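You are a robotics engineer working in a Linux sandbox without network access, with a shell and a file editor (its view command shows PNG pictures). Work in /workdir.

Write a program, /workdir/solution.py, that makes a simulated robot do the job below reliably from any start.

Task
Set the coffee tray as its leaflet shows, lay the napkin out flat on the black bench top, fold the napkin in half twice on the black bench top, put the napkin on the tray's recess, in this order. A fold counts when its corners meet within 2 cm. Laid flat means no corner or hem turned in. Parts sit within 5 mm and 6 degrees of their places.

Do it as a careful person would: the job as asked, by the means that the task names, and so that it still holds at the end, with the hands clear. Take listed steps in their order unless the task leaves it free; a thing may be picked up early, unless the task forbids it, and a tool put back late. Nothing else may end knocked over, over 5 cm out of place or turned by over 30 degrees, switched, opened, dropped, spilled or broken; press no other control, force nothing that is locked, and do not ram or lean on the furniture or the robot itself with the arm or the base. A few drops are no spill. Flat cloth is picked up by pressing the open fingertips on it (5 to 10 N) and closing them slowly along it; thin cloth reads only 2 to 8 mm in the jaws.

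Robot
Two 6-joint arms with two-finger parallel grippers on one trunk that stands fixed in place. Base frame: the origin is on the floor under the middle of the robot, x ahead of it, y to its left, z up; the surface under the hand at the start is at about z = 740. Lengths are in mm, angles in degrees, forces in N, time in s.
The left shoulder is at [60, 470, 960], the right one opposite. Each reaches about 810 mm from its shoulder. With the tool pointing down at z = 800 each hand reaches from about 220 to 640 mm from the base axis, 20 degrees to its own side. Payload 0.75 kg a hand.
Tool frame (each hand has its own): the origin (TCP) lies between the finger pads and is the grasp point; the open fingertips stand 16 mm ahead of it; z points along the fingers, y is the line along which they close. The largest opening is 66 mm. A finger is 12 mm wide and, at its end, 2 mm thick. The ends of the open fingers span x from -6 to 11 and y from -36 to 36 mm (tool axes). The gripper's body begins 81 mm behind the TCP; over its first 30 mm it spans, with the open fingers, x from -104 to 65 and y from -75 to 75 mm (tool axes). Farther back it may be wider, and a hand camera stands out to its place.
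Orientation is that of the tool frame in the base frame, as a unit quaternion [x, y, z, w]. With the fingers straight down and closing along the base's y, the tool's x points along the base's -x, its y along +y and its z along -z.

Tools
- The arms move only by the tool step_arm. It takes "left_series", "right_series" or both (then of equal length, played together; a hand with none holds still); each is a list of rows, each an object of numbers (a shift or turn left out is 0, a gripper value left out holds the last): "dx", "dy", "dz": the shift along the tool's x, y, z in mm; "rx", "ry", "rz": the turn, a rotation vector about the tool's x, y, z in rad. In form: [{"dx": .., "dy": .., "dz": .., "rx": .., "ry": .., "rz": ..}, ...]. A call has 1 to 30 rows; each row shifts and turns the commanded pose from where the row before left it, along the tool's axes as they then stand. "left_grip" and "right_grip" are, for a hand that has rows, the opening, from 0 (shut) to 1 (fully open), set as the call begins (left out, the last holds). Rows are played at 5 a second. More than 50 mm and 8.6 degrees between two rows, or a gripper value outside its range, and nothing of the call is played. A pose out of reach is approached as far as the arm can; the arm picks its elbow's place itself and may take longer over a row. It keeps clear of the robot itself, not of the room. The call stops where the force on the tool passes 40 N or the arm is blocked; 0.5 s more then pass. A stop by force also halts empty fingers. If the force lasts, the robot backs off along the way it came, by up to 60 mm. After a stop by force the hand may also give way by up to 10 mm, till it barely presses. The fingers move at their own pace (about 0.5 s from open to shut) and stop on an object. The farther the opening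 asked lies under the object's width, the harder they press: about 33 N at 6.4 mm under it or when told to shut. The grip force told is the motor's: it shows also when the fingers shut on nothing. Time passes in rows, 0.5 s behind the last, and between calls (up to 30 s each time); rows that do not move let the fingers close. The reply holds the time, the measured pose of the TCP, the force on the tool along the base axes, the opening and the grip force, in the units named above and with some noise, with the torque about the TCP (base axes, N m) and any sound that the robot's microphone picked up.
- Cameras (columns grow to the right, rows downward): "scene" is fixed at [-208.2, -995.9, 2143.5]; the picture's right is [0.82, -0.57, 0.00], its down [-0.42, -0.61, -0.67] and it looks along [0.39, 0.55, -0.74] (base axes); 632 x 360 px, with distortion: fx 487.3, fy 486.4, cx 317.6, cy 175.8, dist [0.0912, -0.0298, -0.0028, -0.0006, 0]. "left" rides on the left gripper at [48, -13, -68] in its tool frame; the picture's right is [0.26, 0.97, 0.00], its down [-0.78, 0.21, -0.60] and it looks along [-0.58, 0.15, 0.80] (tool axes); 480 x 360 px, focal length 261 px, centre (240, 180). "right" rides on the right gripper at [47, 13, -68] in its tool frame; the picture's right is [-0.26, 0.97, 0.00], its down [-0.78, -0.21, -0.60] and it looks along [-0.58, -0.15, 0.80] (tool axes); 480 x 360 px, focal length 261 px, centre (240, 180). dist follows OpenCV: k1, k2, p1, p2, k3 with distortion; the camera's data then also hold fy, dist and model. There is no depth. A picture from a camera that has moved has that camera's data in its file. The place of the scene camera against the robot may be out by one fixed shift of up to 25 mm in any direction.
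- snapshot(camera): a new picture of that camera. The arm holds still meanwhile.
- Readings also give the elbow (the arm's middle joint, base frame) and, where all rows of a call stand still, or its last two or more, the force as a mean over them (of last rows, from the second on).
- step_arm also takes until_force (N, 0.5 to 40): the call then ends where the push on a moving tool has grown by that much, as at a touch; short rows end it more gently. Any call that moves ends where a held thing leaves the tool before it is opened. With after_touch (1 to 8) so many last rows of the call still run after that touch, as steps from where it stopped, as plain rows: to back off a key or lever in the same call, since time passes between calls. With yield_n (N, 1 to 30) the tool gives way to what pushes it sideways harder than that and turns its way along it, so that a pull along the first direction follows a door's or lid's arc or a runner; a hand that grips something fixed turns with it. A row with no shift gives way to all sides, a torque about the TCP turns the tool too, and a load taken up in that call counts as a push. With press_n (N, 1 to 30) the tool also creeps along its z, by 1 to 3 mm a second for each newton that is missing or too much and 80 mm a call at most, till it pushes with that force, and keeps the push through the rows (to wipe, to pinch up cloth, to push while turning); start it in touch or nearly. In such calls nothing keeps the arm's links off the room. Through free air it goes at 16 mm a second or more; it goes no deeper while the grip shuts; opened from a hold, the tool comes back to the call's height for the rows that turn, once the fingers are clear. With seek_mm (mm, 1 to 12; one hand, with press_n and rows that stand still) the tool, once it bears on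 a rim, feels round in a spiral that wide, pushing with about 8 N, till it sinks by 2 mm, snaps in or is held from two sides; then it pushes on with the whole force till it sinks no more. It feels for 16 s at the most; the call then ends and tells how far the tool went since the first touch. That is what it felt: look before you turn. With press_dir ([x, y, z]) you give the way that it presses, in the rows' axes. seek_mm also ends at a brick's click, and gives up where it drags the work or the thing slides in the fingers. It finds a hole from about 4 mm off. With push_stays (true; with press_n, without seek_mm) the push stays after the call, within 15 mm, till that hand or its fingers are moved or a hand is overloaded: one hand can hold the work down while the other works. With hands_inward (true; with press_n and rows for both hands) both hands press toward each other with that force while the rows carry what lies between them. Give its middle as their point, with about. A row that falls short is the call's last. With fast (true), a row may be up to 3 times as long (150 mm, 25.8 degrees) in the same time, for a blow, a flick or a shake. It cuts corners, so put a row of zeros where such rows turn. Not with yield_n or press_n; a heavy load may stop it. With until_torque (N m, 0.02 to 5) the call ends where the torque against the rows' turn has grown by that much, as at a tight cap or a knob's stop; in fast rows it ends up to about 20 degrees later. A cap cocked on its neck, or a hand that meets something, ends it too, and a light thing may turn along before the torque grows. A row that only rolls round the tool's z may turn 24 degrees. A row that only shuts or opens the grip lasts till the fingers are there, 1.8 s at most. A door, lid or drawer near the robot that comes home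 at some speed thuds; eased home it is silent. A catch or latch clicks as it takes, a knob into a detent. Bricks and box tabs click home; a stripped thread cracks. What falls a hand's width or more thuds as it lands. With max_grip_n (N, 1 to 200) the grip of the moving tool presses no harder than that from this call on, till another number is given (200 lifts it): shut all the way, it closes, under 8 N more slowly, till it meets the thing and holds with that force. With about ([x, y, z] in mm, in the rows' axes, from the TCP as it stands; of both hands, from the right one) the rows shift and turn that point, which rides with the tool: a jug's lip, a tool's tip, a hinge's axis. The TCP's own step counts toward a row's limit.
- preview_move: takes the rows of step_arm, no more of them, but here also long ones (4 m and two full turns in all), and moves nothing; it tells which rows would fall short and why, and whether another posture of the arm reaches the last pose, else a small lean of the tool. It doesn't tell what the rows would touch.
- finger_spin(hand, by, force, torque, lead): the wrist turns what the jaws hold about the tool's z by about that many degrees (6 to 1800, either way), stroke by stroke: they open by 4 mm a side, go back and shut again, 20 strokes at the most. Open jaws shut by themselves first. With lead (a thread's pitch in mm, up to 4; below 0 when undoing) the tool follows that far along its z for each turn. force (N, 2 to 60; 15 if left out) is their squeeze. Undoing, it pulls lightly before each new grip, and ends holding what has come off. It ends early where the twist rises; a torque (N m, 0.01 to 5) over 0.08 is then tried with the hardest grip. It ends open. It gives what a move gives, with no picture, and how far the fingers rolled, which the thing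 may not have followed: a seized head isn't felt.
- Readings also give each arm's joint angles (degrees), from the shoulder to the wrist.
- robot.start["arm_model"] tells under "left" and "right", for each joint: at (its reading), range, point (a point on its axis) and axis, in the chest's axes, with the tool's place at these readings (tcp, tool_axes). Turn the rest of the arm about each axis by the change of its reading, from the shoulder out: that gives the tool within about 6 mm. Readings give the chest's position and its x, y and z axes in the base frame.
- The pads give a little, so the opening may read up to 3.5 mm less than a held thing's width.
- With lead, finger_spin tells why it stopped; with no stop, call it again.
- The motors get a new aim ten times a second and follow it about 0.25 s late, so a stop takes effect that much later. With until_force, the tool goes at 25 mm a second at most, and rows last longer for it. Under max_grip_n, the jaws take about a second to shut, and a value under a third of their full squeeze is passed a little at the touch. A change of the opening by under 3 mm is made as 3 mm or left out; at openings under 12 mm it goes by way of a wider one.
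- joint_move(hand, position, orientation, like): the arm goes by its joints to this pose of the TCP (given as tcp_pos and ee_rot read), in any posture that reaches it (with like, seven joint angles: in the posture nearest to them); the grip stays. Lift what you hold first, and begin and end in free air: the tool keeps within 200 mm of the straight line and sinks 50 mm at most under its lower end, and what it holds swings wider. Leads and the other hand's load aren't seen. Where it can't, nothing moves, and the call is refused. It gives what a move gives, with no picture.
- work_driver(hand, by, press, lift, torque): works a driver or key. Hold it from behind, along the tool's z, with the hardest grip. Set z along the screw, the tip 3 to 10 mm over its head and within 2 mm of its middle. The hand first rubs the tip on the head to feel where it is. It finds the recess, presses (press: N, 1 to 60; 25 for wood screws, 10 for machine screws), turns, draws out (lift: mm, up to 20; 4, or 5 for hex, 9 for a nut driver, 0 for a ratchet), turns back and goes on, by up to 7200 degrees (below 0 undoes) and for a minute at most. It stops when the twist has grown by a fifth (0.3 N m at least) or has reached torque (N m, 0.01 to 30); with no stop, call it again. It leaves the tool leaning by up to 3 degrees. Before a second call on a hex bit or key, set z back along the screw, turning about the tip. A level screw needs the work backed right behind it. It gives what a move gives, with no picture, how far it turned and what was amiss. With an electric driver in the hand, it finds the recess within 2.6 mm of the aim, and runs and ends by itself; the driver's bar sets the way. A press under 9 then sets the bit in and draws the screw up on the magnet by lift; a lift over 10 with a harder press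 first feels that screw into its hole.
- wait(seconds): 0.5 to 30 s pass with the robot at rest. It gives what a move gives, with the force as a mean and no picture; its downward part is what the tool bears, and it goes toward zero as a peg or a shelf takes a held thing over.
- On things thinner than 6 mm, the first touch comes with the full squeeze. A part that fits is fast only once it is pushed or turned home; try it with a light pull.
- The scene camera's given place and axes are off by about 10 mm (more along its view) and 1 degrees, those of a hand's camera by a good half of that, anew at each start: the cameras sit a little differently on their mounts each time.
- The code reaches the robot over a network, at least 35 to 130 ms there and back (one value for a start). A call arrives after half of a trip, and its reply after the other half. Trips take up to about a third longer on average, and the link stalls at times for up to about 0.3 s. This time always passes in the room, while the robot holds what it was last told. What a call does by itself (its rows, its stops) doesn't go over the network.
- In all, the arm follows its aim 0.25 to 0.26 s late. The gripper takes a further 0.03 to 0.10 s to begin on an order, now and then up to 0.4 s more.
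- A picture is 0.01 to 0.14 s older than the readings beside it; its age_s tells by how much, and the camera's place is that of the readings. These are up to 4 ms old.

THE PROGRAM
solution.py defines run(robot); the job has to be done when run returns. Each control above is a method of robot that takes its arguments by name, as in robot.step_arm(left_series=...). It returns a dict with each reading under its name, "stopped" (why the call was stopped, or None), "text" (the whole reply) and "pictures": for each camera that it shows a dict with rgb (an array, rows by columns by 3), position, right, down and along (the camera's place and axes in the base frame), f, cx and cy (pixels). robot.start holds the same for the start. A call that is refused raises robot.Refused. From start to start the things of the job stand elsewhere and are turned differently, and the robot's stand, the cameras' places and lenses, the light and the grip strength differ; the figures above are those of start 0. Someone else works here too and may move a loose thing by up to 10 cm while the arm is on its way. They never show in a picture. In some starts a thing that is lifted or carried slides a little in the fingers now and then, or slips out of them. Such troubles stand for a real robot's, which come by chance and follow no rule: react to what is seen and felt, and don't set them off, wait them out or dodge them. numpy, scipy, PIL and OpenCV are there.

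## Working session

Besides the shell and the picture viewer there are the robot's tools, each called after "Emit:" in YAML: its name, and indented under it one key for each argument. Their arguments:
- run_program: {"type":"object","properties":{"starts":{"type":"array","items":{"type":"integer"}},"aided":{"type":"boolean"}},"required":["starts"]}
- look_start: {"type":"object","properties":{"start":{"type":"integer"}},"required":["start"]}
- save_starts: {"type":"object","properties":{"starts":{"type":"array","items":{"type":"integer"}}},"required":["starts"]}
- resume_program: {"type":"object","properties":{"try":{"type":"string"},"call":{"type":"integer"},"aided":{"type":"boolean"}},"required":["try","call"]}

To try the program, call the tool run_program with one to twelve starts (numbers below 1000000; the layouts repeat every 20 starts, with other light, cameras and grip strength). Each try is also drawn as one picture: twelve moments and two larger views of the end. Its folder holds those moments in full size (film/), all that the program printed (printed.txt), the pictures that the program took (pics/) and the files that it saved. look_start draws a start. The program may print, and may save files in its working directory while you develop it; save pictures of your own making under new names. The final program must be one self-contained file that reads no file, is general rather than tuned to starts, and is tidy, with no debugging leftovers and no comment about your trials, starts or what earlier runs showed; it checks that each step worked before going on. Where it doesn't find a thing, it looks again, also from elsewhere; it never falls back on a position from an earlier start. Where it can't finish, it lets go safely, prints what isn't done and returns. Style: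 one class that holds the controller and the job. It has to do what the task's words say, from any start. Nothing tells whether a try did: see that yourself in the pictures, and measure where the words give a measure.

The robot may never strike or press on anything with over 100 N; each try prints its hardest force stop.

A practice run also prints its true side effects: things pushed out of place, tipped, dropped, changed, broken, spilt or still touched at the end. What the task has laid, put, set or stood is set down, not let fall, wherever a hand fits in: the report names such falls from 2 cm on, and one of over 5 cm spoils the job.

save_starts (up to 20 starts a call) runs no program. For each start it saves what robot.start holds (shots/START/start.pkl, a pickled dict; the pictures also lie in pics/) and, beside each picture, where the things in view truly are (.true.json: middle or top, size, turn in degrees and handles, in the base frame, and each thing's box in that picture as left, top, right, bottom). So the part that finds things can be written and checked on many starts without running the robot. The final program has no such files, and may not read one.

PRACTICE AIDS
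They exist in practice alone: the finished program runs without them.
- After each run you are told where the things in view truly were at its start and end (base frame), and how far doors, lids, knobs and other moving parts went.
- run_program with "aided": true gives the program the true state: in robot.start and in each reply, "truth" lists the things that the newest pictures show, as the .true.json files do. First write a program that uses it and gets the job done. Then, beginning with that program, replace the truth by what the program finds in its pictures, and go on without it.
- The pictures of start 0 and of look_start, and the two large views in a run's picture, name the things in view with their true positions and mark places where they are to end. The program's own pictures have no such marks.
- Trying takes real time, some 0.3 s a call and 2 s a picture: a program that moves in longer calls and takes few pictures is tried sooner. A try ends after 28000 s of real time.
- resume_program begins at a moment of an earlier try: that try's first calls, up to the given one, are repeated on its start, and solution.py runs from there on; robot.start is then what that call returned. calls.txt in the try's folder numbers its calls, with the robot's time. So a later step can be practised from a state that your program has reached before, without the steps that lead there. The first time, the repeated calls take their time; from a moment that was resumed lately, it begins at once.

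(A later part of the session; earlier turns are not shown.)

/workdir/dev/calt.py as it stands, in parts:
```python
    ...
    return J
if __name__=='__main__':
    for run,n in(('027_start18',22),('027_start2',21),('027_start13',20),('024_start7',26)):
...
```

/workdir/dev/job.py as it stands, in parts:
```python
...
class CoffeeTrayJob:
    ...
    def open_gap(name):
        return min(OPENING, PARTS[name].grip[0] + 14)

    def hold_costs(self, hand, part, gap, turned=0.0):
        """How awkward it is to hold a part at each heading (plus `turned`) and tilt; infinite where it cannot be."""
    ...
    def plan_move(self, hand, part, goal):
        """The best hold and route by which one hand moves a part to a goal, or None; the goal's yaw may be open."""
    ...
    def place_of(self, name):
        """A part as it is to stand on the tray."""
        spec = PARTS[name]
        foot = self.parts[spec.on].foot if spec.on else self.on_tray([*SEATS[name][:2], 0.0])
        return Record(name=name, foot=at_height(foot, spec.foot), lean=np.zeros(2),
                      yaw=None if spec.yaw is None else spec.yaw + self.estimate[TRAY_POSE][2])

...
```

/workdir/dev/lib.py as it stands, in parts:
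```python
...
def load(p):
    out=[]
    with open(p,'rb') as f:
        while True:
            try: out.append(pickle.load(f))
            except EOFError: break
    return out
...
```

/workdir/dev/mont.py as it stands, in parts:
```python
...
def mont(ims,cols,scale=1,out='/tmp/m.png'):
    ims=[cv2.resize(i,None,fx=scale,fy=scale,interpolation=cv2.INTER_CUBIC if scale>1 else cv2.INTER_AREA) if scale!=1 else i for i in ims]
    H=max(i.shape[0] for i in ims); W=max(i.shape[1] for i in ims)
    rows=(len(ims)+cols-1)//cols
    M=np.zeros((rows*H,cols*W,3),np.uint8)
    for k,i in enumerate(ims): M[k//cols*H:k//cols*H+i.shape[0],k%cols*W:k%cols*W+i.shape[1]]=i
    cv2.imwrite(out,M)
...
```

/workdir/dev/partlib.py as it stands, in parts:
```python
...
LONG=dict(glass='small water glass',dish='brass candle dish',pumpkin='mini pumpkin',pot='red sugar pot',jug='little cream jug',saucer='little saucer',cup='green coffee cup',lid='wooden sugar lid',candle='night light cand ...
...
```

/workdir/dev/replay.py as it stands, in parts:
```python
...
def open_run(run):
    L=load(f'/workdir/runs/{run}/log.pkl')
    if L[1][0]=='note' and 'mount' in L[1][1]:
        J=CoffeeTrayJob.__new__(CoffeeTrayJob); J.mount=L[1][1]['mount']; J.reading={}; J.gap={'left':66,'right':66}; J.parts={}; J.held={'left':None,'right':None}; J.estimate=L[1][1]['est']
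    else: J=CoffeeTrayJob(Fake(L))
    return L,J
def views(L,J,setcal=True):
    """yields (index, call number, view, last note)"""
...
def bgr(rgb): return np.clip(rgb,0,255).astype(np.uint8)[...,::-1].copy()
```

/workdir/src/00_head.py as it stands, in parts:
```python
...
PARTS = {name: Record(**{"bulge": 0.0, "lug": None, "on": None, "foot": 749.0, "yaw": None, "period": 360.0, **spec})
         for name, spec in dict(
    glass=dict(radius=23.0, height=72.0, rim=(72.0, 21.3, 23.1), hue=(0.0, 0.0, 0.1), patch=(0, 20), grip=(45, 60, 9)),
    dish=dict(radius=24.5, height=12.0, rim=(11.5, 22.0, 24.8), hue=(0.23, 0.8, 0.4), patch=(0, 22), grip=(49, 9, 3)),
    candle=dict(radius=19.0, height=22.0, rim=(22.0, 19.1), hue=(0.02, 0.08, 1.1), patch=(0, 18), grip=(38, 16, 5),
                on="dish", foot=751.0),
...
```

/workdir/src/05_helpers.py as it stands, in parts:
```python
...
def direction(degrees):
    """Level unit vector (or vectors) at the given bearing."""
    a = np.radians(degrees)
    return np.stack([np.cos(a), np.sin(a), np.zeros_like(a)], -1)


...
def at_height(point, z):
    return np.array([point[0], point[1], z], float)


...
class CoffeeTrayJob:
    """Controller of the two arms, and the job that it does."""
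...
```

View /workdir/start0/pics/000_scene.png

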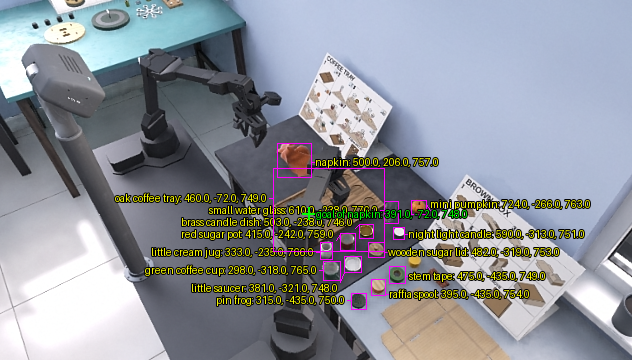

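```bash
cd /workdir; cat dev/lib.py dev/partlib.py dev/replay.py dev/build.py; ls shots/0 shots/0/pics; python3 -c "
import json;d=json.load(open('shots/2/pics/000_scene.true.json'));print(json.dumps(d)[:1500])"
```

```text
import numpy as np, pickle, time
from scipy.spatial.transform import Rotation as Rot
class Rec:
    """wraps robot and records calls"""
    def __init__(s, robot):
        s.r=robot; s.Refused=robot.Refused; s.start=robot.start; s.f=open('log.pkl','wb'); s.n=0
        pickle.dump(('start',{},robot.start),s.f); s.f.flush()
    def __getattr__(s,name):
        fn=getattr(s.r,name)
        def call(**kw):
            rep=fn(**kw); s.n+=1
            pickle.dump((name,kw,{k:v for k,v in rep.items()}),s.f); s.f.flush()
            return rep
        return call
    def note(s,tag,**kw):
        pickle.dump(('note',dict(tag=tag,**kw),{}),s.f); s.f.flush()
def load(p):
    out=[]
    with open(p,'rb') as f:
        while True:
            try: out.append(pickle.load(f))
            except EOFError: break
    return out
DOWN=np.array([[-1,0,0],[0,1,0],[0,0,-1.]])
def Rz(d): return Rot.from_euler('z',d,degrees=True).as_matrix()
def Ry(d): return Rot.from_euler('y',d,degrees=True).as_matrix()
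def Rx(d): return Rot.from_euler('x',d,degrees=True).as_matrix()
def pose(r,h): return np.array(r[h+'_tcp_pos'],float), Rot.from_quat(r[h+'_ee_rot']).as_matrix()
def rows_between(p0,R0,p1,R1,step=40,ang=7.5):
    rv=Rot.from_matrix(R0.T@R1).as_rotvec()
    n=int(max(1,np.ceil(np.linalg.norm(p1-p0)/step),np.ceil(np.degrees(np.linalg.norm(rv))/ang)))
    rows=[];R=R0
    for i in range(n):
        d=R.T@(p1-p0)/n
        rows.append(dict(dx=d[0],dy=d[1],dz=d[2],rx=rv[0]/n,ry=rv[1]/n,rz=rv[2]/n))
        R=R@Rot.from_rotvec(rv/n).as_matrix()
    return [{k:float(v) for k,v in r.items()} for r in rows]
SG={'left':-1,'right':1}
def rx(a): c,s=np.cos(a),np.sin(a); return np.array([[1,0,0],[0,c,-s],[0,s,c]])
def ry(a): c,s=np.cos(a),np.sin(a); return np.array([[c,0,s],[0,1,0],[-s,0,c]])
def rz(a): c,s=np.cos(a),np.sin(a); return np.array([[c,-s,0],[s,c,0],[0,0,1]])
def shoulder(h): return np.array([60,-470*SG[h],960.])
def fk(h,q):
    """q: 6 joint angles in degrees"""
    s=SG[h]; q=np.radians(q)
    R=rz(s*q[0])@ry(q[1]); p=shoulder(h)+R@[60,0,300.]
    R=R@ry(q[2]); p=p+R@[0,0,300.]
    R=R@rz(s*q[3])@ry(q[4])@rz(s*q[5])
    return p+R@[0,0,200.],R
def ik(h,p,R):
    s=SG[h]; w=p-200*R[:,2]-shoulder(h)
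    d=np.linalg.norm(w); L1=np.hypot(60,300); L2=300
    c=(d*d-L1*L1-L2*L2)/(2*L1*L2)
    if abs(c)>1: return None
    e=np.arccos(c); off=np.arctan2(60,300)
    hd=np.arctan2(w[1],w[0]); a=np.arctan2(np.hypot(w[0],w[1]),w[2])-np.arctan2(L2*np.sin(e),L1+L2*np.cos(e))
    q2=a-off; q3=e+off
    M=(rz(hd)@ry(q2+q3)).T@R
    q5=np.arccos(np.clip(M[2,2],-1,1)); q4=np.arctan2(M[1,2],M[0,2]); q6=np.arctan2(M[2,1],-M[2,0])
    return np.degrees([s*hd,q2,q3,s*q4,q5,s*q6])
def q6(r,h): return np.delete(np.array(r[h+'_joint angles'],float),2)
class Arms:
    def __init__(s,robot):
        s.robot=robot; s.r=robot.start
        s.cmd={h:pose(s.r,h) for h in SG}
        s.cam={}
        for h in SG:
            p,R=pose(s.r,h); c=s.r['pictures'][h]
            s.cam[h]=(R.T@(c['position']-p),R.T@np.stack([c['right'],c['down'],c['along']],1))
    def go(s,h,p,R,grip=None,**kw):
        p=np.array(p,float)
        rows=rows_between(*s.cmd[h],p,R)
        return s.play(h,rows,p,R,grip,**kw)
    def play(s,h,rows,p,R,grip=None,**kw):
        for i in range(0,len(rows),30):
            a={h+'_series':rows[i:i+30]}
            if grip is not None: a[h+'_grip']=grip
            s.r=s.robot.step_arm(**a,**kw)
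            if s.r['stopped']: print('stopped',s.r['stopped'])
        s.cmd[h]=(p,R); return s.r
    def goq(s,h,p,R,grip=None):
        p=np.array(p,float)
        q0=ik(h,*s.cmd[h]); q1=ik(h,p,R)
        if q1 is None: print('no ik',p); return None
        n=int(max(2,np.ceil(np.abs(q1-q0).max()/5)))
        rows=[];a=s.cmd[h]
        for i in range(1,n+1):
            b=fk(h,q0+(q1-q0)*i/n); rows+=rows_between(*a,*b,step=49,ang=8.5); a=b
        return s.play(h,rows,p,R,grip)
    def snap(s,c):
        s.r=s.robot.snapshot(camera=c); return s.r['pictures'][c]
    def aim(s,h,target,dist,R):
        """tool position so that camera axis hits target at dist"""
        cp,cR=s.cam[h]
        return np.array(target,float)-dist*(R@cR[:,2])-R@cp
def tool(yaw,tilt=0,flip=False):
    return Rz(yaw)@Ry(-tilt)@DOWN@(Rz(180) if flip else np.eye(3))
def save(J,robot,tag,**extra):
    st={k:v for k,v in J.__dict__.items() if k not in('robot','reply','picture','mosaic','skins')}
    pickle.dump((st,extra),open(f'ck_{tag}.pkl','wb')); robot.note('ck',est=J.estimate,cov=J.covariance,mount=J.mount); J.log('CHECKPOINT',tag,'call',robot.n)
def restore(cls,robot,run,tag,n=0):
    J=cls.__new__(cls); st,extra=pickle.load(open(f'/workdir/runs/{run}/ck_{tag}.pkl','rb')); J.friction={h:np.zeros((2,6)) for h in SG}; J.adrift=set(); J.skins={}; J.__dict__.update(st); J.robot=robot; J.reply=robot.start; robot.n=n
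    robot.note('ck',est=J.estimate,cov=J.covariance,mount=J.mount); return J,extra
from replay import *
LONG=dict(glass='small water glass',dish='brass candle dish',pumpkin='mini pumpkin',pot='red sugar pot',jug='little cream jug',saucer='little saucer',cup='green coffee cup',lid='wooden sugar lid',candle='night light candle')
def survey(run,lo=21,hi=999):
    L,J=open_run(run); st,e=pickle.load(open(f'/workdir/runs/{run}/ck_survey.pkl','rb')); T=e['T']; ty=T['black bench top']['top'][1]-105
    V=[];seen=False
    for i,n,v,note in views(L,J):
        if note and v.camera=='right': v.note=note; V.append(v)
    feet={n:at_height(J.on_tray(np.array(T[l]['centre'])-[460,ty,0]),740) for n,l in LONG.items() if l in T}
    return J,V,feet,{n:T[l]['yaw'] for n,l in LONG.items() if l in T}
import sys; sys.path.insert(0,'/workdir/dev')
from lib import load, pickle
import job, numpy as np, cv2
from job import *
from mont import mont
np.set_printoptions(precision=2,suppress=True,linewidth=200)
class Fake:
    Refused=Exception
    def __init__(s,L): s.start=L[0][2]
def open_run(run):
    L=load(f'/workdir/runs/{run}/log.pkl')
    if L[1][0]=='note' and 'mount' in L[1][1]:
        J=CoffeeTrayJob.__new__(CoffeeTrayJob); J.mount=L[1][1]['mount']; J.reading={}; J.gap={'left':66,'right':66}; J.parts={}; J.held={'left':None,'right':None}; J.estimate=L[1][1]['est']
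    else: J=CoffeeTrayJob(Fake(L))
    return L,J
def views(L,J,setcal=True):
    """yields (index, call number, view, last note)"""
    note=None; n=0
    for i,(name,kw,r) in enumerate(L):
        if name=='note':
            note=kw
            if setcal and 'est' in kw: J.estimate=kw['est'].copy(); J.covariance=kw['cov'].copy()
            continue
        n+=name!='start'
        if 'left_tcp_pos' in r: J.note(r)
        if name=='snapshot':
            v=J.make_view(kw['camera'],r['pictures'][kw['camera']]); v.raw=r['pictures'][kw['camera']]['rgb']; v.truth=r.get('truth'); v.n=n
            yield i,n,v,note
def bgr(rgb): return np.clip(rgb,0,255).astype(np.uint8)[...,::-1].copy()
"""build.py [experiment.py] : concatenates src into solution.py; with an experiment, appends it and records calls; 'final' strips #DEV lines"""
import sys,glob
src=''.join(open(f).read() for f in sorted(glob.glob('/workdir/src/*.py')))
arg=sys.argv[1] if len(sys.argv)>1 else None
open('/workdir/dev/job.py','w').write(src)
if arg=='final':
    open('/workdir/solution.py','w').write(''.join(l for l in src.splitlines(True) if '#DEV' not in l))
elif arg:
    pre="\nimport sys, time, pickle; sys.path.insert(0,'/workdir/dev')\nfrom lib import Rec, save, restore\nnp.set_printoptions(precision=2,suppress=True,linewidth=200)\n"
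    open('/workdir/solution.py','w').write(src+pre+open(arg).read())
# undefined names / methods
import ast,builtins,re
code=open('/workdir/solution.py').read()
if "common.py" in code: code+='\n'+open('/workdir/exp/common.py').read()
tree=ast.parse(code); known=set(dir(builtins))
for n in ast.walk(tree):
    if isinstance(n,(ast.FunctionDef,ast.ClassDef)): known.add(n.name)
    elif isinstance(n,ast.alias): known.add((n.asname or n.name).split('.')[0])
glob_=set(known)|{n.id for st in tree.body if not isinstance(st,(ast.FunctionDef,ast.ClassDef)) for n in ast.walk(st) if isinstance(n,ast.Name)}
def check(fn):
    loc={n.id for n in ast.walk(fn) if isinstance(n,ast.Name) and isinstance(n.ctx,ast.Store)}|{n.arg for n in ast.walk(fn) if isinstance(n,ast.arg)}|{n.name for n in ast.walk(fn) if isinstance(n,ast.ExceptHandler)}
    for n in ast.walk(fn):
        if isinstance(n,ast.Name) and n.id not in loc|glob_: print('UNDEFINED',n.id,'in',fn.name)
for st in tree.body:
    if isinstance(st,ast.FunctionDef): check(st)
    if isinstance(st,ast.ClassDef):
        for f in st.body:
            if isinstance(f,ast.FunctionDef): check(f)
attrs={n.attr for n in ast.walk(tree) if isinstance(n,ast.Attribute) and isinstance(n.ctx,ast.Store)}|known
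for n in ast.walk(tree):
    if isinstance(n,ast.Attribute) and isinstance(n.value,ast.Name) and n.value.id in('self','J') and n.attr not in attrs and not n.attr.startswith('__'): print('NO ATTRIBUTE',n.attr,n.lineno)
shots/0:
pics
start.pkl

shots/0/pics:
000_left.json
000_left.png
000_left.true.json
000_right.json
000_right.png
000_right.true.json
000_scene.json
000_scene.png
000_scene.true.json
{"time_s": 0.0, "things": [{"name": "small water glass", "centre": [723.0, -265.0, 776.0], "size": [46.0, 45.0, 72.0], "yaw": 140.0, "tilt": 0, "foot_top_z": [740.0, 812.0], "box": [387, 170, 407, 199]}, {"name": "brass candle dish", "centre": [681.0, -425.0, 746.0], "size": [49.0, 49.0, 12.0], "yaw": 75.0, "tilt": 0, "foot_top_z": [740.0, 752.0], "box": [417, 230, 439, 249]}, {"name": "mini pumpkin", "centre": [696.0, -350.0, 763.0], "size": [51.0, 50.0, 46.0], "yaw": 99.0, "tilt": 0, "foot_top_z": [740.0, 786.0], "box": [400, 204, 421, 224]}, {"name": "red sugar pot", "centre": [354.0, -461.0, 759.0], "size": [50.0, 49.0, 38.0], "yaw": -77.0, "tilt": 0, "foot_top_z": [740.0, 778.0], "box": [315, 307, 341, 340]}, {"name": "little cream jug", "centre": [536.0, -343.0, 766.0], "size": [41.0, 40.0, 52.0], "yaw": 96.0, "tilt": 0, "foot_top_z": [740.0, 792.0], "box": [351, 226, 369, 252]}, {"name": "little saucer", "centre": [430.0, -359.0, 748.0], "size": [58.0, 57.0, 16.0], "yaw": 71.0, "tilt": 0, "foot_top_z": [740.0, 756.0], "box": [315, 258, 341, 282]}, {"name": "green coffee cup", "centre": [300.0, -361.0, 765.0], "size": [70.0, 53.0, 50.0], "yaw": -79.0, "tilt": 0, "foot_top_z": [740.0, 790.0], "box": [262, 278, 290, 310]}, {"name": "wooden sugar lid", "centre": [494.0, -455.0, 753.0], "size": [52.0, 52.0, 26.0], "yaw": -147.0, "tilt": 0, "foot_top_z": [740.0, 766.0], "box":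 [366, 276, 390, 299]}, {"name": "night light candle", "centre": [602.0, -407.0, 751.0], "size": [38
```

```bash
cd /workdir; cat > dev/lay.py <<'E'
from partlib import *
import json,time,pickle
def things(s):
    T={}
    for c in ('scene','right','left'):
        for t in json.load(open(f'/workdir/shots/{s}/pics/000_{c}.true.json'))['things']: T[t['name']]=t
    return T
def world(s):
    st=pickle.load(open(f'/workdir/shots/{s}/start.pkl','rb'))
    class F: Refused=Exception; start=st
    J=CoffeeTrayJob(F); J.log=lambda *a:None; T=things(s)
    tr=T['oak coffee tray']['centre']; J.estimate[34:]=[tr[0],tr[1],0]
    for n,l in LONG.items():
        if l in T:
            t=T[l]; c=np.array(t['centre'],float); y=t['yaw']
            if n=='cup': c=c-8.5*direction(y)
            J.parts[n]=Record(name=n,foot=at_height(c,740),lean=np.zeros(2),yaw=y if PARTS[n].yaw is not None else None)
    return J,T
if __name__=='__main__':
    from plot import *
    ims=[]
    for s in range(20):
        J,T=world(s); im=np.full((250,270,3),255,np.uint8); ty=J.estimate[35]
        px=lambda x,y:(int(round((ty+130-y)*.45)),int(round((800-x)*.45)))
        cv2.rectangle(im,px(288,ty-115),px(632,ty+115),(0,120,200))
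        cv2.line(im,px(630,ty-308),px(630,ty-600),(0,0,255))
        for n,t in T.items():
            if 'centre' in t and max(t['size'][:2])<100:
                k=[a for a,b in LONG.items() if b==n]
                cv2.circle(im,px(*t['centre'][:2]),int(min(t['size'][:2])*.225),(0,0,0) if k else (150,150,255))
                if k: cv2.putText(im,k[0][:3],px(t['centre'][0]-8,t['centre'][1]+22),0,.35,(200,0,0))
        cv2.putText(im,f'{s} ty{ty:.0f}',(3,14),0,.5,(0,0,0)); ims.append(im)
    cv2.imwrite('/tmp/lay.png',np.vstack([np.hstack(ims[i:i+5]) for i in range(0,20,5)]))
E
cd dev; python3 lay.py
```

```text
Traceback (most recent call last):
  File "/workdir/dev/lay.py", line 28, in <module>
    if 'centre' in t and max(t['size'][:2])<100:
                             ~^^^^^^^^
KeyError: 'size'
```

View /tmp/lay.png

```text
The path /tmp/lay.png does not exist. Please provide a valid path.
```

```bash
cd /workdir/dev; sed -i "s/if 'centre' in t and max/if 'centre' in t and 'size' in t and max/" lay.py; python3 lay.py
```

```text
Traceback (most recent call last):
  File "/workdir/dev/lay.py", line 23, in <module>
    J,T=world(s); im=np.full((250,270,3),255,np.uint8); ty=J.estimate[35]
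        ~~~~~^^^
  File "/workdir/dev/lay.py", line 12, in world
    tr=T['oak coffee tray']['centre']; J.estimate[34:]=[tr[0],tr[1],0]
       ~^^^^^^^^^^^^^^^^^^^
KeyError: 'oak coffee tray'
```

View /tmp/lay.png

```text
The path /tmp/lay.png does not exist. Please provide a valid path.
```

```bash
cd /workdir/dev; python3 - <<'E'
import re
s=open('lay.py').read()
s=s.replace("tr=T['oak coffee tray']['centre']; J.estimate[34:]=[tr[0],tr[1],0]","J.estimate[34:]=[460,-172 if s in(2,3,5,7,10,14,16,18) else 28 if s==13 else -72,0]")
open('lay.py','w').write(s)
E
python3 lay.py
```

```text
(no output)
```

View /tmp/lay.png

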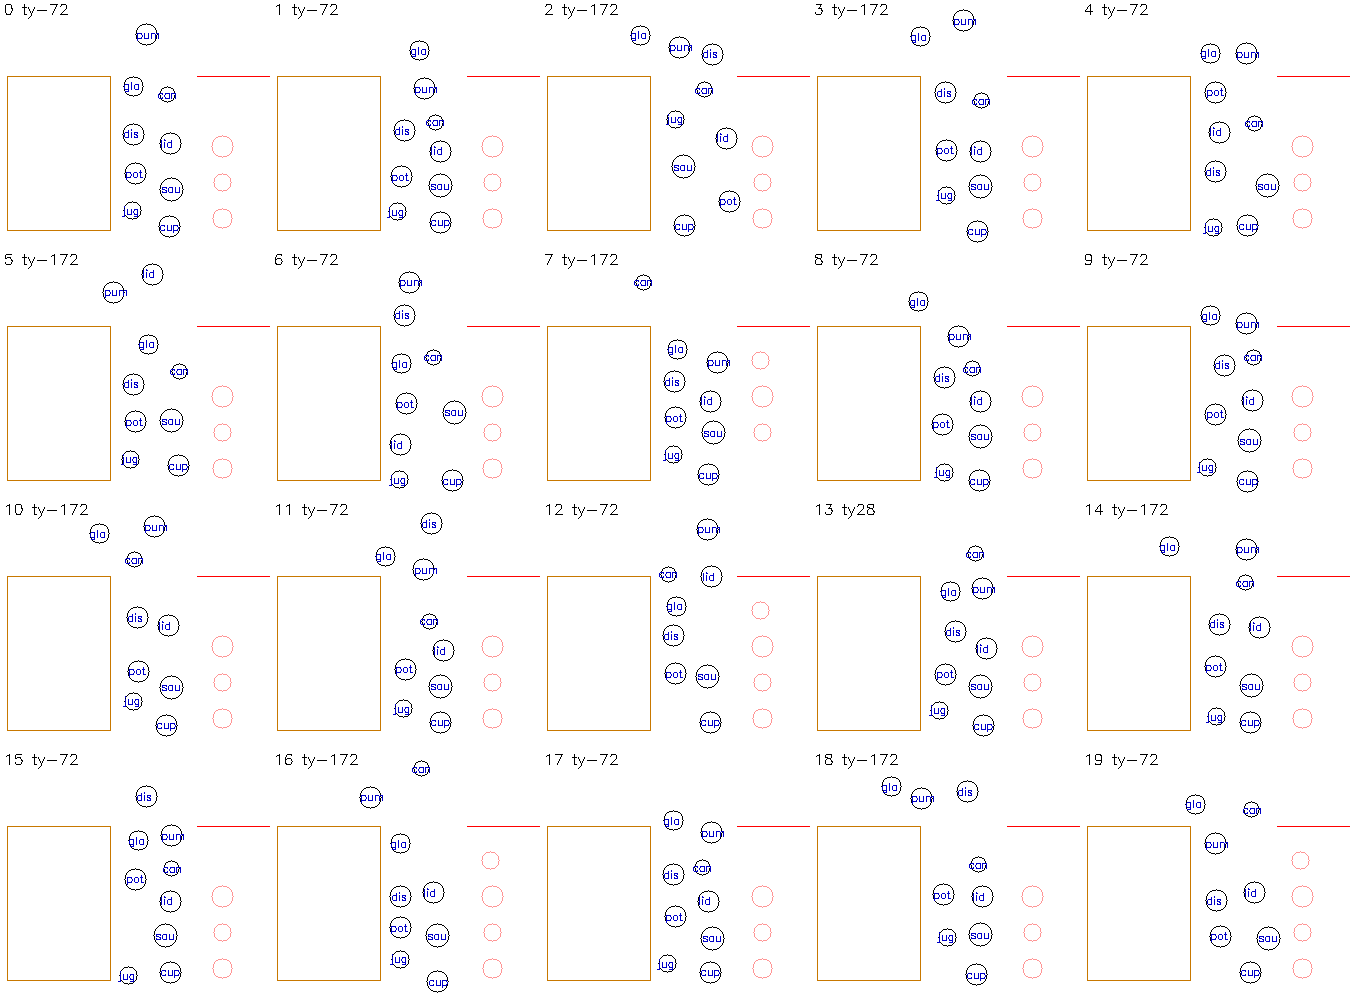

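```bash
cd /workdir/dev; cat > plan20.py <<'E'
from lay import *
import sys
for s in map(int,sys.argv[1:]):
    J,T=world(s); out=[]; t=time.time()
    for n in PARTS:
        if n not in J.parts: out.append(n+':MISSING'); J.parts[n]=J.place_of(n); continue
        g=J.place_of(n); p=J.plan_move('right',J.parts[n],g)
        if p: out.append('%s:%d/%d/%d'%(n[:3],p.tilt,p.turned,p.cost))
        else:
            a=np.isfinite(J.hold_costs('right',J.parts[n],J.open_gap(n))).sum(); b=np.isfinite(J.hold_costs('right',g,PARTS[n].grip[0]+10)).sum()
            out.append('**%s(%d,%d)'%(n.upper(),a,b))
        J.parts[n]=g
    print(s,' '.join(out),round(time.time()-t),flush=True)
E
(python3 plan20.py 0 1 2 3 4 5 6 7 8 9 > /tmp/a.txt &  python3 plan20.py 10 11 12 13 14 15 16 17 18 19 >/tmp/b.txt; wait); cat /tmp/a.txt /tmp/b.txt
```

```text
0 gla:40/0/28 dis:24/6/28 can:24/24/20 pum:32/22/28 pot:24/30/24 lid:24/0/20 jug:12/-107/31 sau:4/24/14 cup:0/-6/9 8
1 gla:40/24/28 dis:24/24/26 can:24/30/22 pum:12/32/15 pot:24/24/26 lid:24/0/22 jug:-8/-177/32 sau:4/24/14 cup:0/0/8 9
2 gla:32/18/25 **DISH(0,159) can:8/60/17 pum:20/9/18 pot:4/-42/17 lid:4/36/10 jug:0/-6/13 sau:8/24/15 cup:0/-11/11 11
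3 gla:32/18/22 dis:12/18/17 can:12/48/15 pum:36/38/30 pot:4/-18/13 lid:4/30/9 jug:0/151/21 sau:4/36/15 cup:0/5/13 10
4 gla:40/6/30 dis:24/-18/23 can:24/18/23 pum:20/34/23 pot:24/12/21 lid:24/12/19 jug:12/167/30 sau:4/-30/20 cup:0/4/10 9
5 gla:20/24/15 dis:12/36/19 can:12/54/16 pum:28/27/24 pot:4/0/11 lid:32/36/26 jug:0/147/21 sau:4/36/14 cup:0/-54/14 10
6 gla:40/-6/29 dis:24/0/22 can:24/24/21 pum:36/25/29 pot:24/24/22 lid:24/36/24 jug:8/156/28 sau:4/-24/19 cup:0/-39/14 9
7 gla:20/18/16 dis:12/24/18 can:36/18/27 pum:0/37/9 pot:4/0/11 lid:4/30/9 jug:0/88/16 sau:8/36/15 cup:0/-8/13 10
8 gla:40/18/27 dis:24/-42/28 can:24/24/21 pum:12/9/14 pot:24/-18/23 lid:24/0/22 jug:-8/-172/29 sau:4/18/13 cup:0/75/15 8
9 gla:40/18/29 dis:24/54/27 can:24/30/22 pum:12/22/17 pot:24/24/23 lid:24/0/21 jug:8/90/28 sau:4/24/14 cup:0/-131/21 9
10 gla:36/18/24 dis:8/0/18 can:12/42/16 pum:32/25/27 pot:4/0/11 lid:4/30/8 jug:0/184/24 sau:4/36/15 cup:0/1/11 10
11 gla:40/18/28 **DISH(0,67) can:24/18/21 pum:12/21/15 pot:24/24/23 lid:24/48/22 jug:8/93/29 sau:4/24/15 cup:0/0/8 8
12 gla:40/0/28 dis:24/18/24 can:24/-12/24 pum:44/23/53 pot:24/-18/23 lid:24/30/20 jug:MISSING sau:4/18/13 cup:0/0/8 7
13 **GLASS(221,0) **DISH(649,0) **CANDLE(2,0) pum:28/14/25 **POT(817,0) lid:44/42/38 **JUG(326,30) sau:12/12/17 cup:12/164/33 11
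14 gla:28/18/20 dis:8/42/18 can:12/48/15 pum:20/45/23 pot:4/0/11 lid:4/30/9 jug:0/0/13 sau:4/36/15 cup:0/0/11 10
15 gla:40/0/31 dis:24/24/26 can:24/24/23 pum:12/28/16 pot:24/6/20 lid:24/0/22 jug:-8/-185/31 sau:4/18/14 cup:0/0/8 9
16 gla:20/18/15 dis:12/-72/28 can:36/30/29 pum:24/13/23 pot:4/-12/15 lid:4/24/8 jug:0/-174/24 sau:8/30/14 cup:0/158/21 10
17 gla:40/12/28 dis:24/-42/28 can:24/24/21 pum:12/19/17 pot:24/24/23 lid:24/0/21 jug:8/-3/17 sau:4/36/16 cup:0/0/8 9
18 gla:36/12/29 dis:20/48/22 can:12/48/16 pum:24/20/21 pot:4/0/12 lid:4/30/9 jug:0/179/23 sau:4/36/15 cup:0/2/11 9
19 gla:40/18/27 dis:24/30/24 can:24/66/29 pum:12/19/16 pot:24/-18/23 lid:24/42/20 jug:MISSING sau:4/-18/23 cup:0/0/8 8
```

```bash
cd /workdir; cut -c1-220 runs/032_start2/log.txt | sed -n 18,110p; cat dev/mont.py
```

```text
  61.4 #32 CHECKPOINT survey call 32
  61.4 #32 plan time 0.3
  61.4 #32 MOVE glass right 18.0 32.0 18 lift 33 cost 24
  67.4 #35 measure glass 1 0.45+0.63 share 0.88/60 [0.23 0.11] None
  72.1 #38 at [0.02 0.26 0.79] 3
  74.2 #40 gripped 43.4 18.9 [-1.21 -0.61 -4.07]
  78.6 #42 in hand glass 0.30/46 [-3.16 -0.74  2.49] [1.24 0.34] 0.0
  78.6 #42 tray False (12, 12, array([-1.6,  0.4,  0.3, -0.1, -0.2, -0. ])) [0. 0. 0.]
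  88.9 #49 over [2.26 0.01 8.17] 7
  91.0 #50 down [5.59 2.05 7.99] [-0.7, -0.3, 10.1]
 107.8 #51 seek [5.45 2.93 4.29] [6.5, 3.5, 8.0] None {'the right tool went since the first touch': [0.1, 0.8, -3.5]}
 111.7 #55 CHECK glass [-0.1  -1.35 -0.2 ] [-0.71  0.48] 0.88  [[592.0, -99.0, 784.0], 165.0, 0, [748.0, 820.0]]
 111.7 #55 CHECKPOINT glass call 55
 111.7 #55 plan time 0.5
 111.7 #55 NO PLAN dish
 111.7 #55 plan time 0.8
 111.7 #55 MOVE candle right 36.0 28.0 -60 lift 47 cost 34
 111.7 #55 arch right 5 25
 118.2 #59 measure candle 1 0.11+0.11 share 0.13/60 [-1.02 -3.37] None
 119.2 #60 CHECKPOINT candle call 60
 119.2 #60 plan time 0.7
 119.2 #60 MOVE pumpkin right 30.0 20.0 -8 lift 33 cost 20
 122.9 #63 measure pumpkin 1 0.44+0.75 share 0.68/44 [ 1.79 -0.55] -63.0
 132.4 #69 at [-0.34 -0.1   0.56] 6
 134.5 #71 gripped 49.3 19.8 [-0.02  0.42 -0.42]
 138.1 #73 in hand pumpkin 0.74/50 [ 2.02 -0.38 -2.96] [ 0.   -0.01] -3.1
 138.1 #73 tray True (25, 30, array([-0. ,  1.3,  0.1, -0.2, -0. , -0.1])) [ 0.1  -0.68 -0.03]
 139.8 #74 over [-0.55 -0.01  9.69] 1
 142.2 #75 down [1.12 0.14 1.21] [0.8, 0.2, 5.4]
 159.3 #76 seek [ 2.13 -0.73  0.87] [-1.3, 0.2, 8.5] None {'the right tool went since the first touch': [0.2, -1.1, -0.2]}
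 163.0 #80 CHECK pumpkin [3.09 0.79 0.2 ] [4.14 1.44] 0.86 3.0 [[596.0, -245.0, 771.0], 93.0, 0, [748.0, 794.0]]
 163.0 #80 CHECKPOINT pumpkin call 80
 163.0 #80 plan time 1.5
 163.0 #80 MOVE pot right 66.0 4.0 -42 lift 33 cost 17
 169.2 #84 measure pot 1 0.72+0.66 share 0.87/60 [-0.03  0.88] None
 172.6 #86 at [0.51 0.11 1.19] 2
 174.5 #88 gripped 48.6 19.3 [-0.51 -0.36 -0.5 ]
 180.5 #90 in hand pot 0.95/40 [ 0.09 -0.73 -0.83] [-0.08  0.36] 0.0
 180.5 #90 tray True (40, 42, array([-2. , -1.4, -0.7,  0.8,  0.1, -0.3])) [1.66 1.06 0.13]
 186.5 #94 over [ 0.01 -0.46  8.38] 4
 188.7 #95 down [-0.56 -0.84  0.55] [-6.0, -4.7, 5.9]
 205.4 #96 seek [ 0.19 -0.8  -1.01] [-11.9, -8.0, 8.3] None {'the right tool went since the first touch': [0.5, -0.1, -1.3]}
 209.3 #100 CHECK pot [ 0.18 -0.95  0.12] [-0.03 -0.54] 0.9  [[523.0, -99.0, 767.0], -118.0, 0, [748.0, 786.0]]
 209.3 #100 CHECKPOINT pot call 100
 209.3 #100 plan time 1.4
 209.3 #100 MOVE lid right 0.0 4.0 30 lift 66 cost 10
 215.7 #104 measure lid 1 0.77+0.78 share 0.92/60 [-0.15 -0.58] None
 221.6 #108 at [-0.69  0.02 -0.32] 4
 223.7 #110 gripped 15.6 18.0 [-0.71  0.71 -1.39]
 230.1 #112 in hand lid 0.79/34 [-0.87 -0.77  0.89] [ 1.28 -2.69] 0.0
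 230.1 #112 tray True (54, 54, array([-0.3, -0.1, -1. ,  0.5, -0.4,  0.2])) [ 0.37 -0.12 -0.1 ]
 233.6 #114 over [-0.25 -0.28 13.57] 2
 236.3 #115 down [-0.8  -1.43 -1.91] [-3.8, -4.5, 0.5]
 253.7 #116 seek [ 3.13  2.4  -6.58] [9.0, 7.9, 11.2] None {'the right tool went since the first touch': [1.9, 2.5, -3.7]}
 257.6 #120 CHECK lid [ 1.74  2.64 -0.01] [10.18 -2.03] 0.72  [[526.0, -96.0, 792.0], -118.0, 0, [779.0, 805.0]]
 257.6 #120 CHECKPOINT lid call 120
 257.6 #120 plan time 0.9
 257.6 #120 MOVE jug right -84.0 0.0 174 lift 45 cost 20
 264.6 #124 measure jug 1 0.63+0.82 share 0.83/60 [-0.53  0.12] -84.0
 270.0 #127 at [-0.77 -1.03 -0.8 ] 3
 272.1 #129 gripped 39.8 19.3 [0.5  0.01 0.09]
 280.6 #132 in hand jug 0.66/38 [-5.    2.76 -0.38] [1.38 3.8 ] 89.0
 280.6 #132 tray True (32, 35, array([ 0. ,  0.3, -0.5, -0.1, -0.3, -0.2])) [-0.01 -0.15  0.12]
 290.5 #139 over [-0.25  0.33 10.98] 7
 292.9 #140 down [0.31 3.59 1.65] [-8.3, -3.8, 5.1]
 310.1 #141 seek [ 3.05  5.41 -2.93] [0.5, 1.5, 7.1] None {'the right tool went since the first touch': [2.2, 1.5, -4.2]}
 313.7 #145 CHECK jug [ 0.08  1.9  -0.1 ] [3.85 2.67] 0.78 96.0 [[526.0, -173.0, 774.0], -91.0, 0, [748.0, 800.0]]
 313.7 #145 CHECKPOINT jug call 145
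 313.7 #145 plan time 1.6
 313.7 #145 MOVE saucer right 18.0 8.0 24 lift 33 cost 17
 320.5 #149 measure saucer 1 0.77+0.80 share 1.00/60 [0.44 0.29] None
 325.1 #152 at [ 0.55  0.96 -0.23] 3
 327.0 #154 gripped 55.4 18.9 [-0.4  -0.29 -0.3 ]
 330.5 #156 in hand saucer 0.85/47 [-0.25 -0.57  0.44] [ 0.41 -1.23] 0.0
 330.5 #156 tray True (50, 59, array([-0.4, -0.4,  0.1,  0. , -0. ,  0. ])) [ 0.34  0.28 -0.  ]
 332.3 #157 over [ 0.16  0.28 11.49] 1
 334.9 #158 down [ 1.49  0.59 -0.98] [1.6, -0.1, 4.2]
 352.2 #159 seek [ 1.74 -0.12 -2.49] [-5.9, -1.9, 8.7] None {'the right tool went since the first touch': [-0.3, -1.1, -1.4]}
 355.7 #163 CHECK saucer [ 0.19 -2.31 -0.19] [-0.64  1.75] 0.98  [[525.0, -246.0, 756.0], 95.0, 0, [748.0, 764.0]]
 355.7 #163 CHECKPOINT saucer call 163
 355.7 #163 plan time 0.9
 355.7 #163 MOVE cup right 60.0 0.0 -10 lift 37 cost 15
 361.0 #167 measure cup 1 0.67+0.62 share 0.65/60 [0.54 0.83] -81.0
 365.7 #170 at [ 0.09 -0.19 -0.22] 3
 367.8 #172 gripped 51.9 19.2 [-0.2  -0.62  0.02]
 372.6 #174 in hand cup 1.00/40 [ 0.93 -0.92 -1.37] [-0.69  0.21] 2.7
 372.6 #174 tray False (14, 14, array([-1.6,  0.8, -0.5,  0.3,  0.1,  0. ])) [0. 0. 0.]
 375.8 #176 over [ 0.16  0.54 14.58] 2
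 378.6 #177 down [1.18 1.04 1.32] [3.9, 2.5, 7.5]
 395.3 #178 seek [ 1.58 -1.1   0.29] [-9.3, -5.5, 8.4] None {'the right tool went since the first touch': [0.7, -2.6, -1.0]}
 399.5 #182 CHECK cup [2.52 1.27 0.25] [ 2.85 -1.53] 0.78 -92.0 [[525.0, -253.0, 778.0], -91.0, 0, [753.0, 803.0]]
 399.5 #182 CHECKPOINT cup call 182
 402.3 #186 TRUTH end [[466, 237, 741], [413, 145, 741], [336, 71, 741], [308, 143, 741]] 0.22 808.0
import sys,cv2,numpy as np
def mont(ims,cols,scale=1,out='/tmp/m.png'):
    ims=[cv2.resize(i,None,fx=scale,fy=scale,interpolation=cv2.INTER_CUBIC if scale>1 else cv2.INTER_AREA) if scale!=1 else i for i in ims]
    H=max(i.shape[0] for i in ims); W=max(i.shape[1] for i in ims)
    rows=(len(ims)+cols-1)//cols
    M=np.zeros((rows*H,cols*W,3),np.uint8)
    for k,i in enumerate(ims): M[k//cols*H:k//cols*H+i.shape[0],k%cols*W:k%cols*W+i.shape[1]]=i
    cv2.imwrite(out,M)
if __name__=='__main__':
    cols=int(sys.argv[1]); sc=float(sys.argv[2]); ims=[]
    for f in sys.argv[3:]:
        im=cv2.imread(f); cv2.putText(im,f.split('/')[-1][:-4],(3,12),0,0.4,(0,255,255),1); ims.append(im)
    mont(ims,cols,sc)
```

```bash
cd /workdir; ls runs/032_start2/pics | grep png | tr '\n' ' '; python3 - <<'E'
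import sys; sys.path.insert(0,'dev')
from replay import *
L,J=open_run('032_start2')
ims=[]
for i,n,v,note in views(L,J):
    if n in(35,42,73,90,112,132,156,174,124): 
        im=bgr(v.raw); cv2.putText(im,str(n),(3,14),0,.5,(0,255,255)); ims.append(im)
mont(ims,3,0.8)
E
```

```text
000_left.png 000_right.png 000_scene.png 006_scene.png 008_right.png 012_right.png 015_right.png 017_right.png 020_right.png 024_right.png 027_right.png 031_right.png 034_right.png 036_right.png 038_right.png 041_right.png 045_right.png 054_right.png 070_right.png 075_right.png 080_right.png 092_right.png 100_right.png 105_right.png 112_right.png 123_right.png 127_right.png 137_right.png 146_right.png 150_right.png 159_right.png 174_right.png 178_right.png 186_right.png 194_right.png 198_right.png 206_right.png 215_right.png 218_right.png 219_right.png 
```

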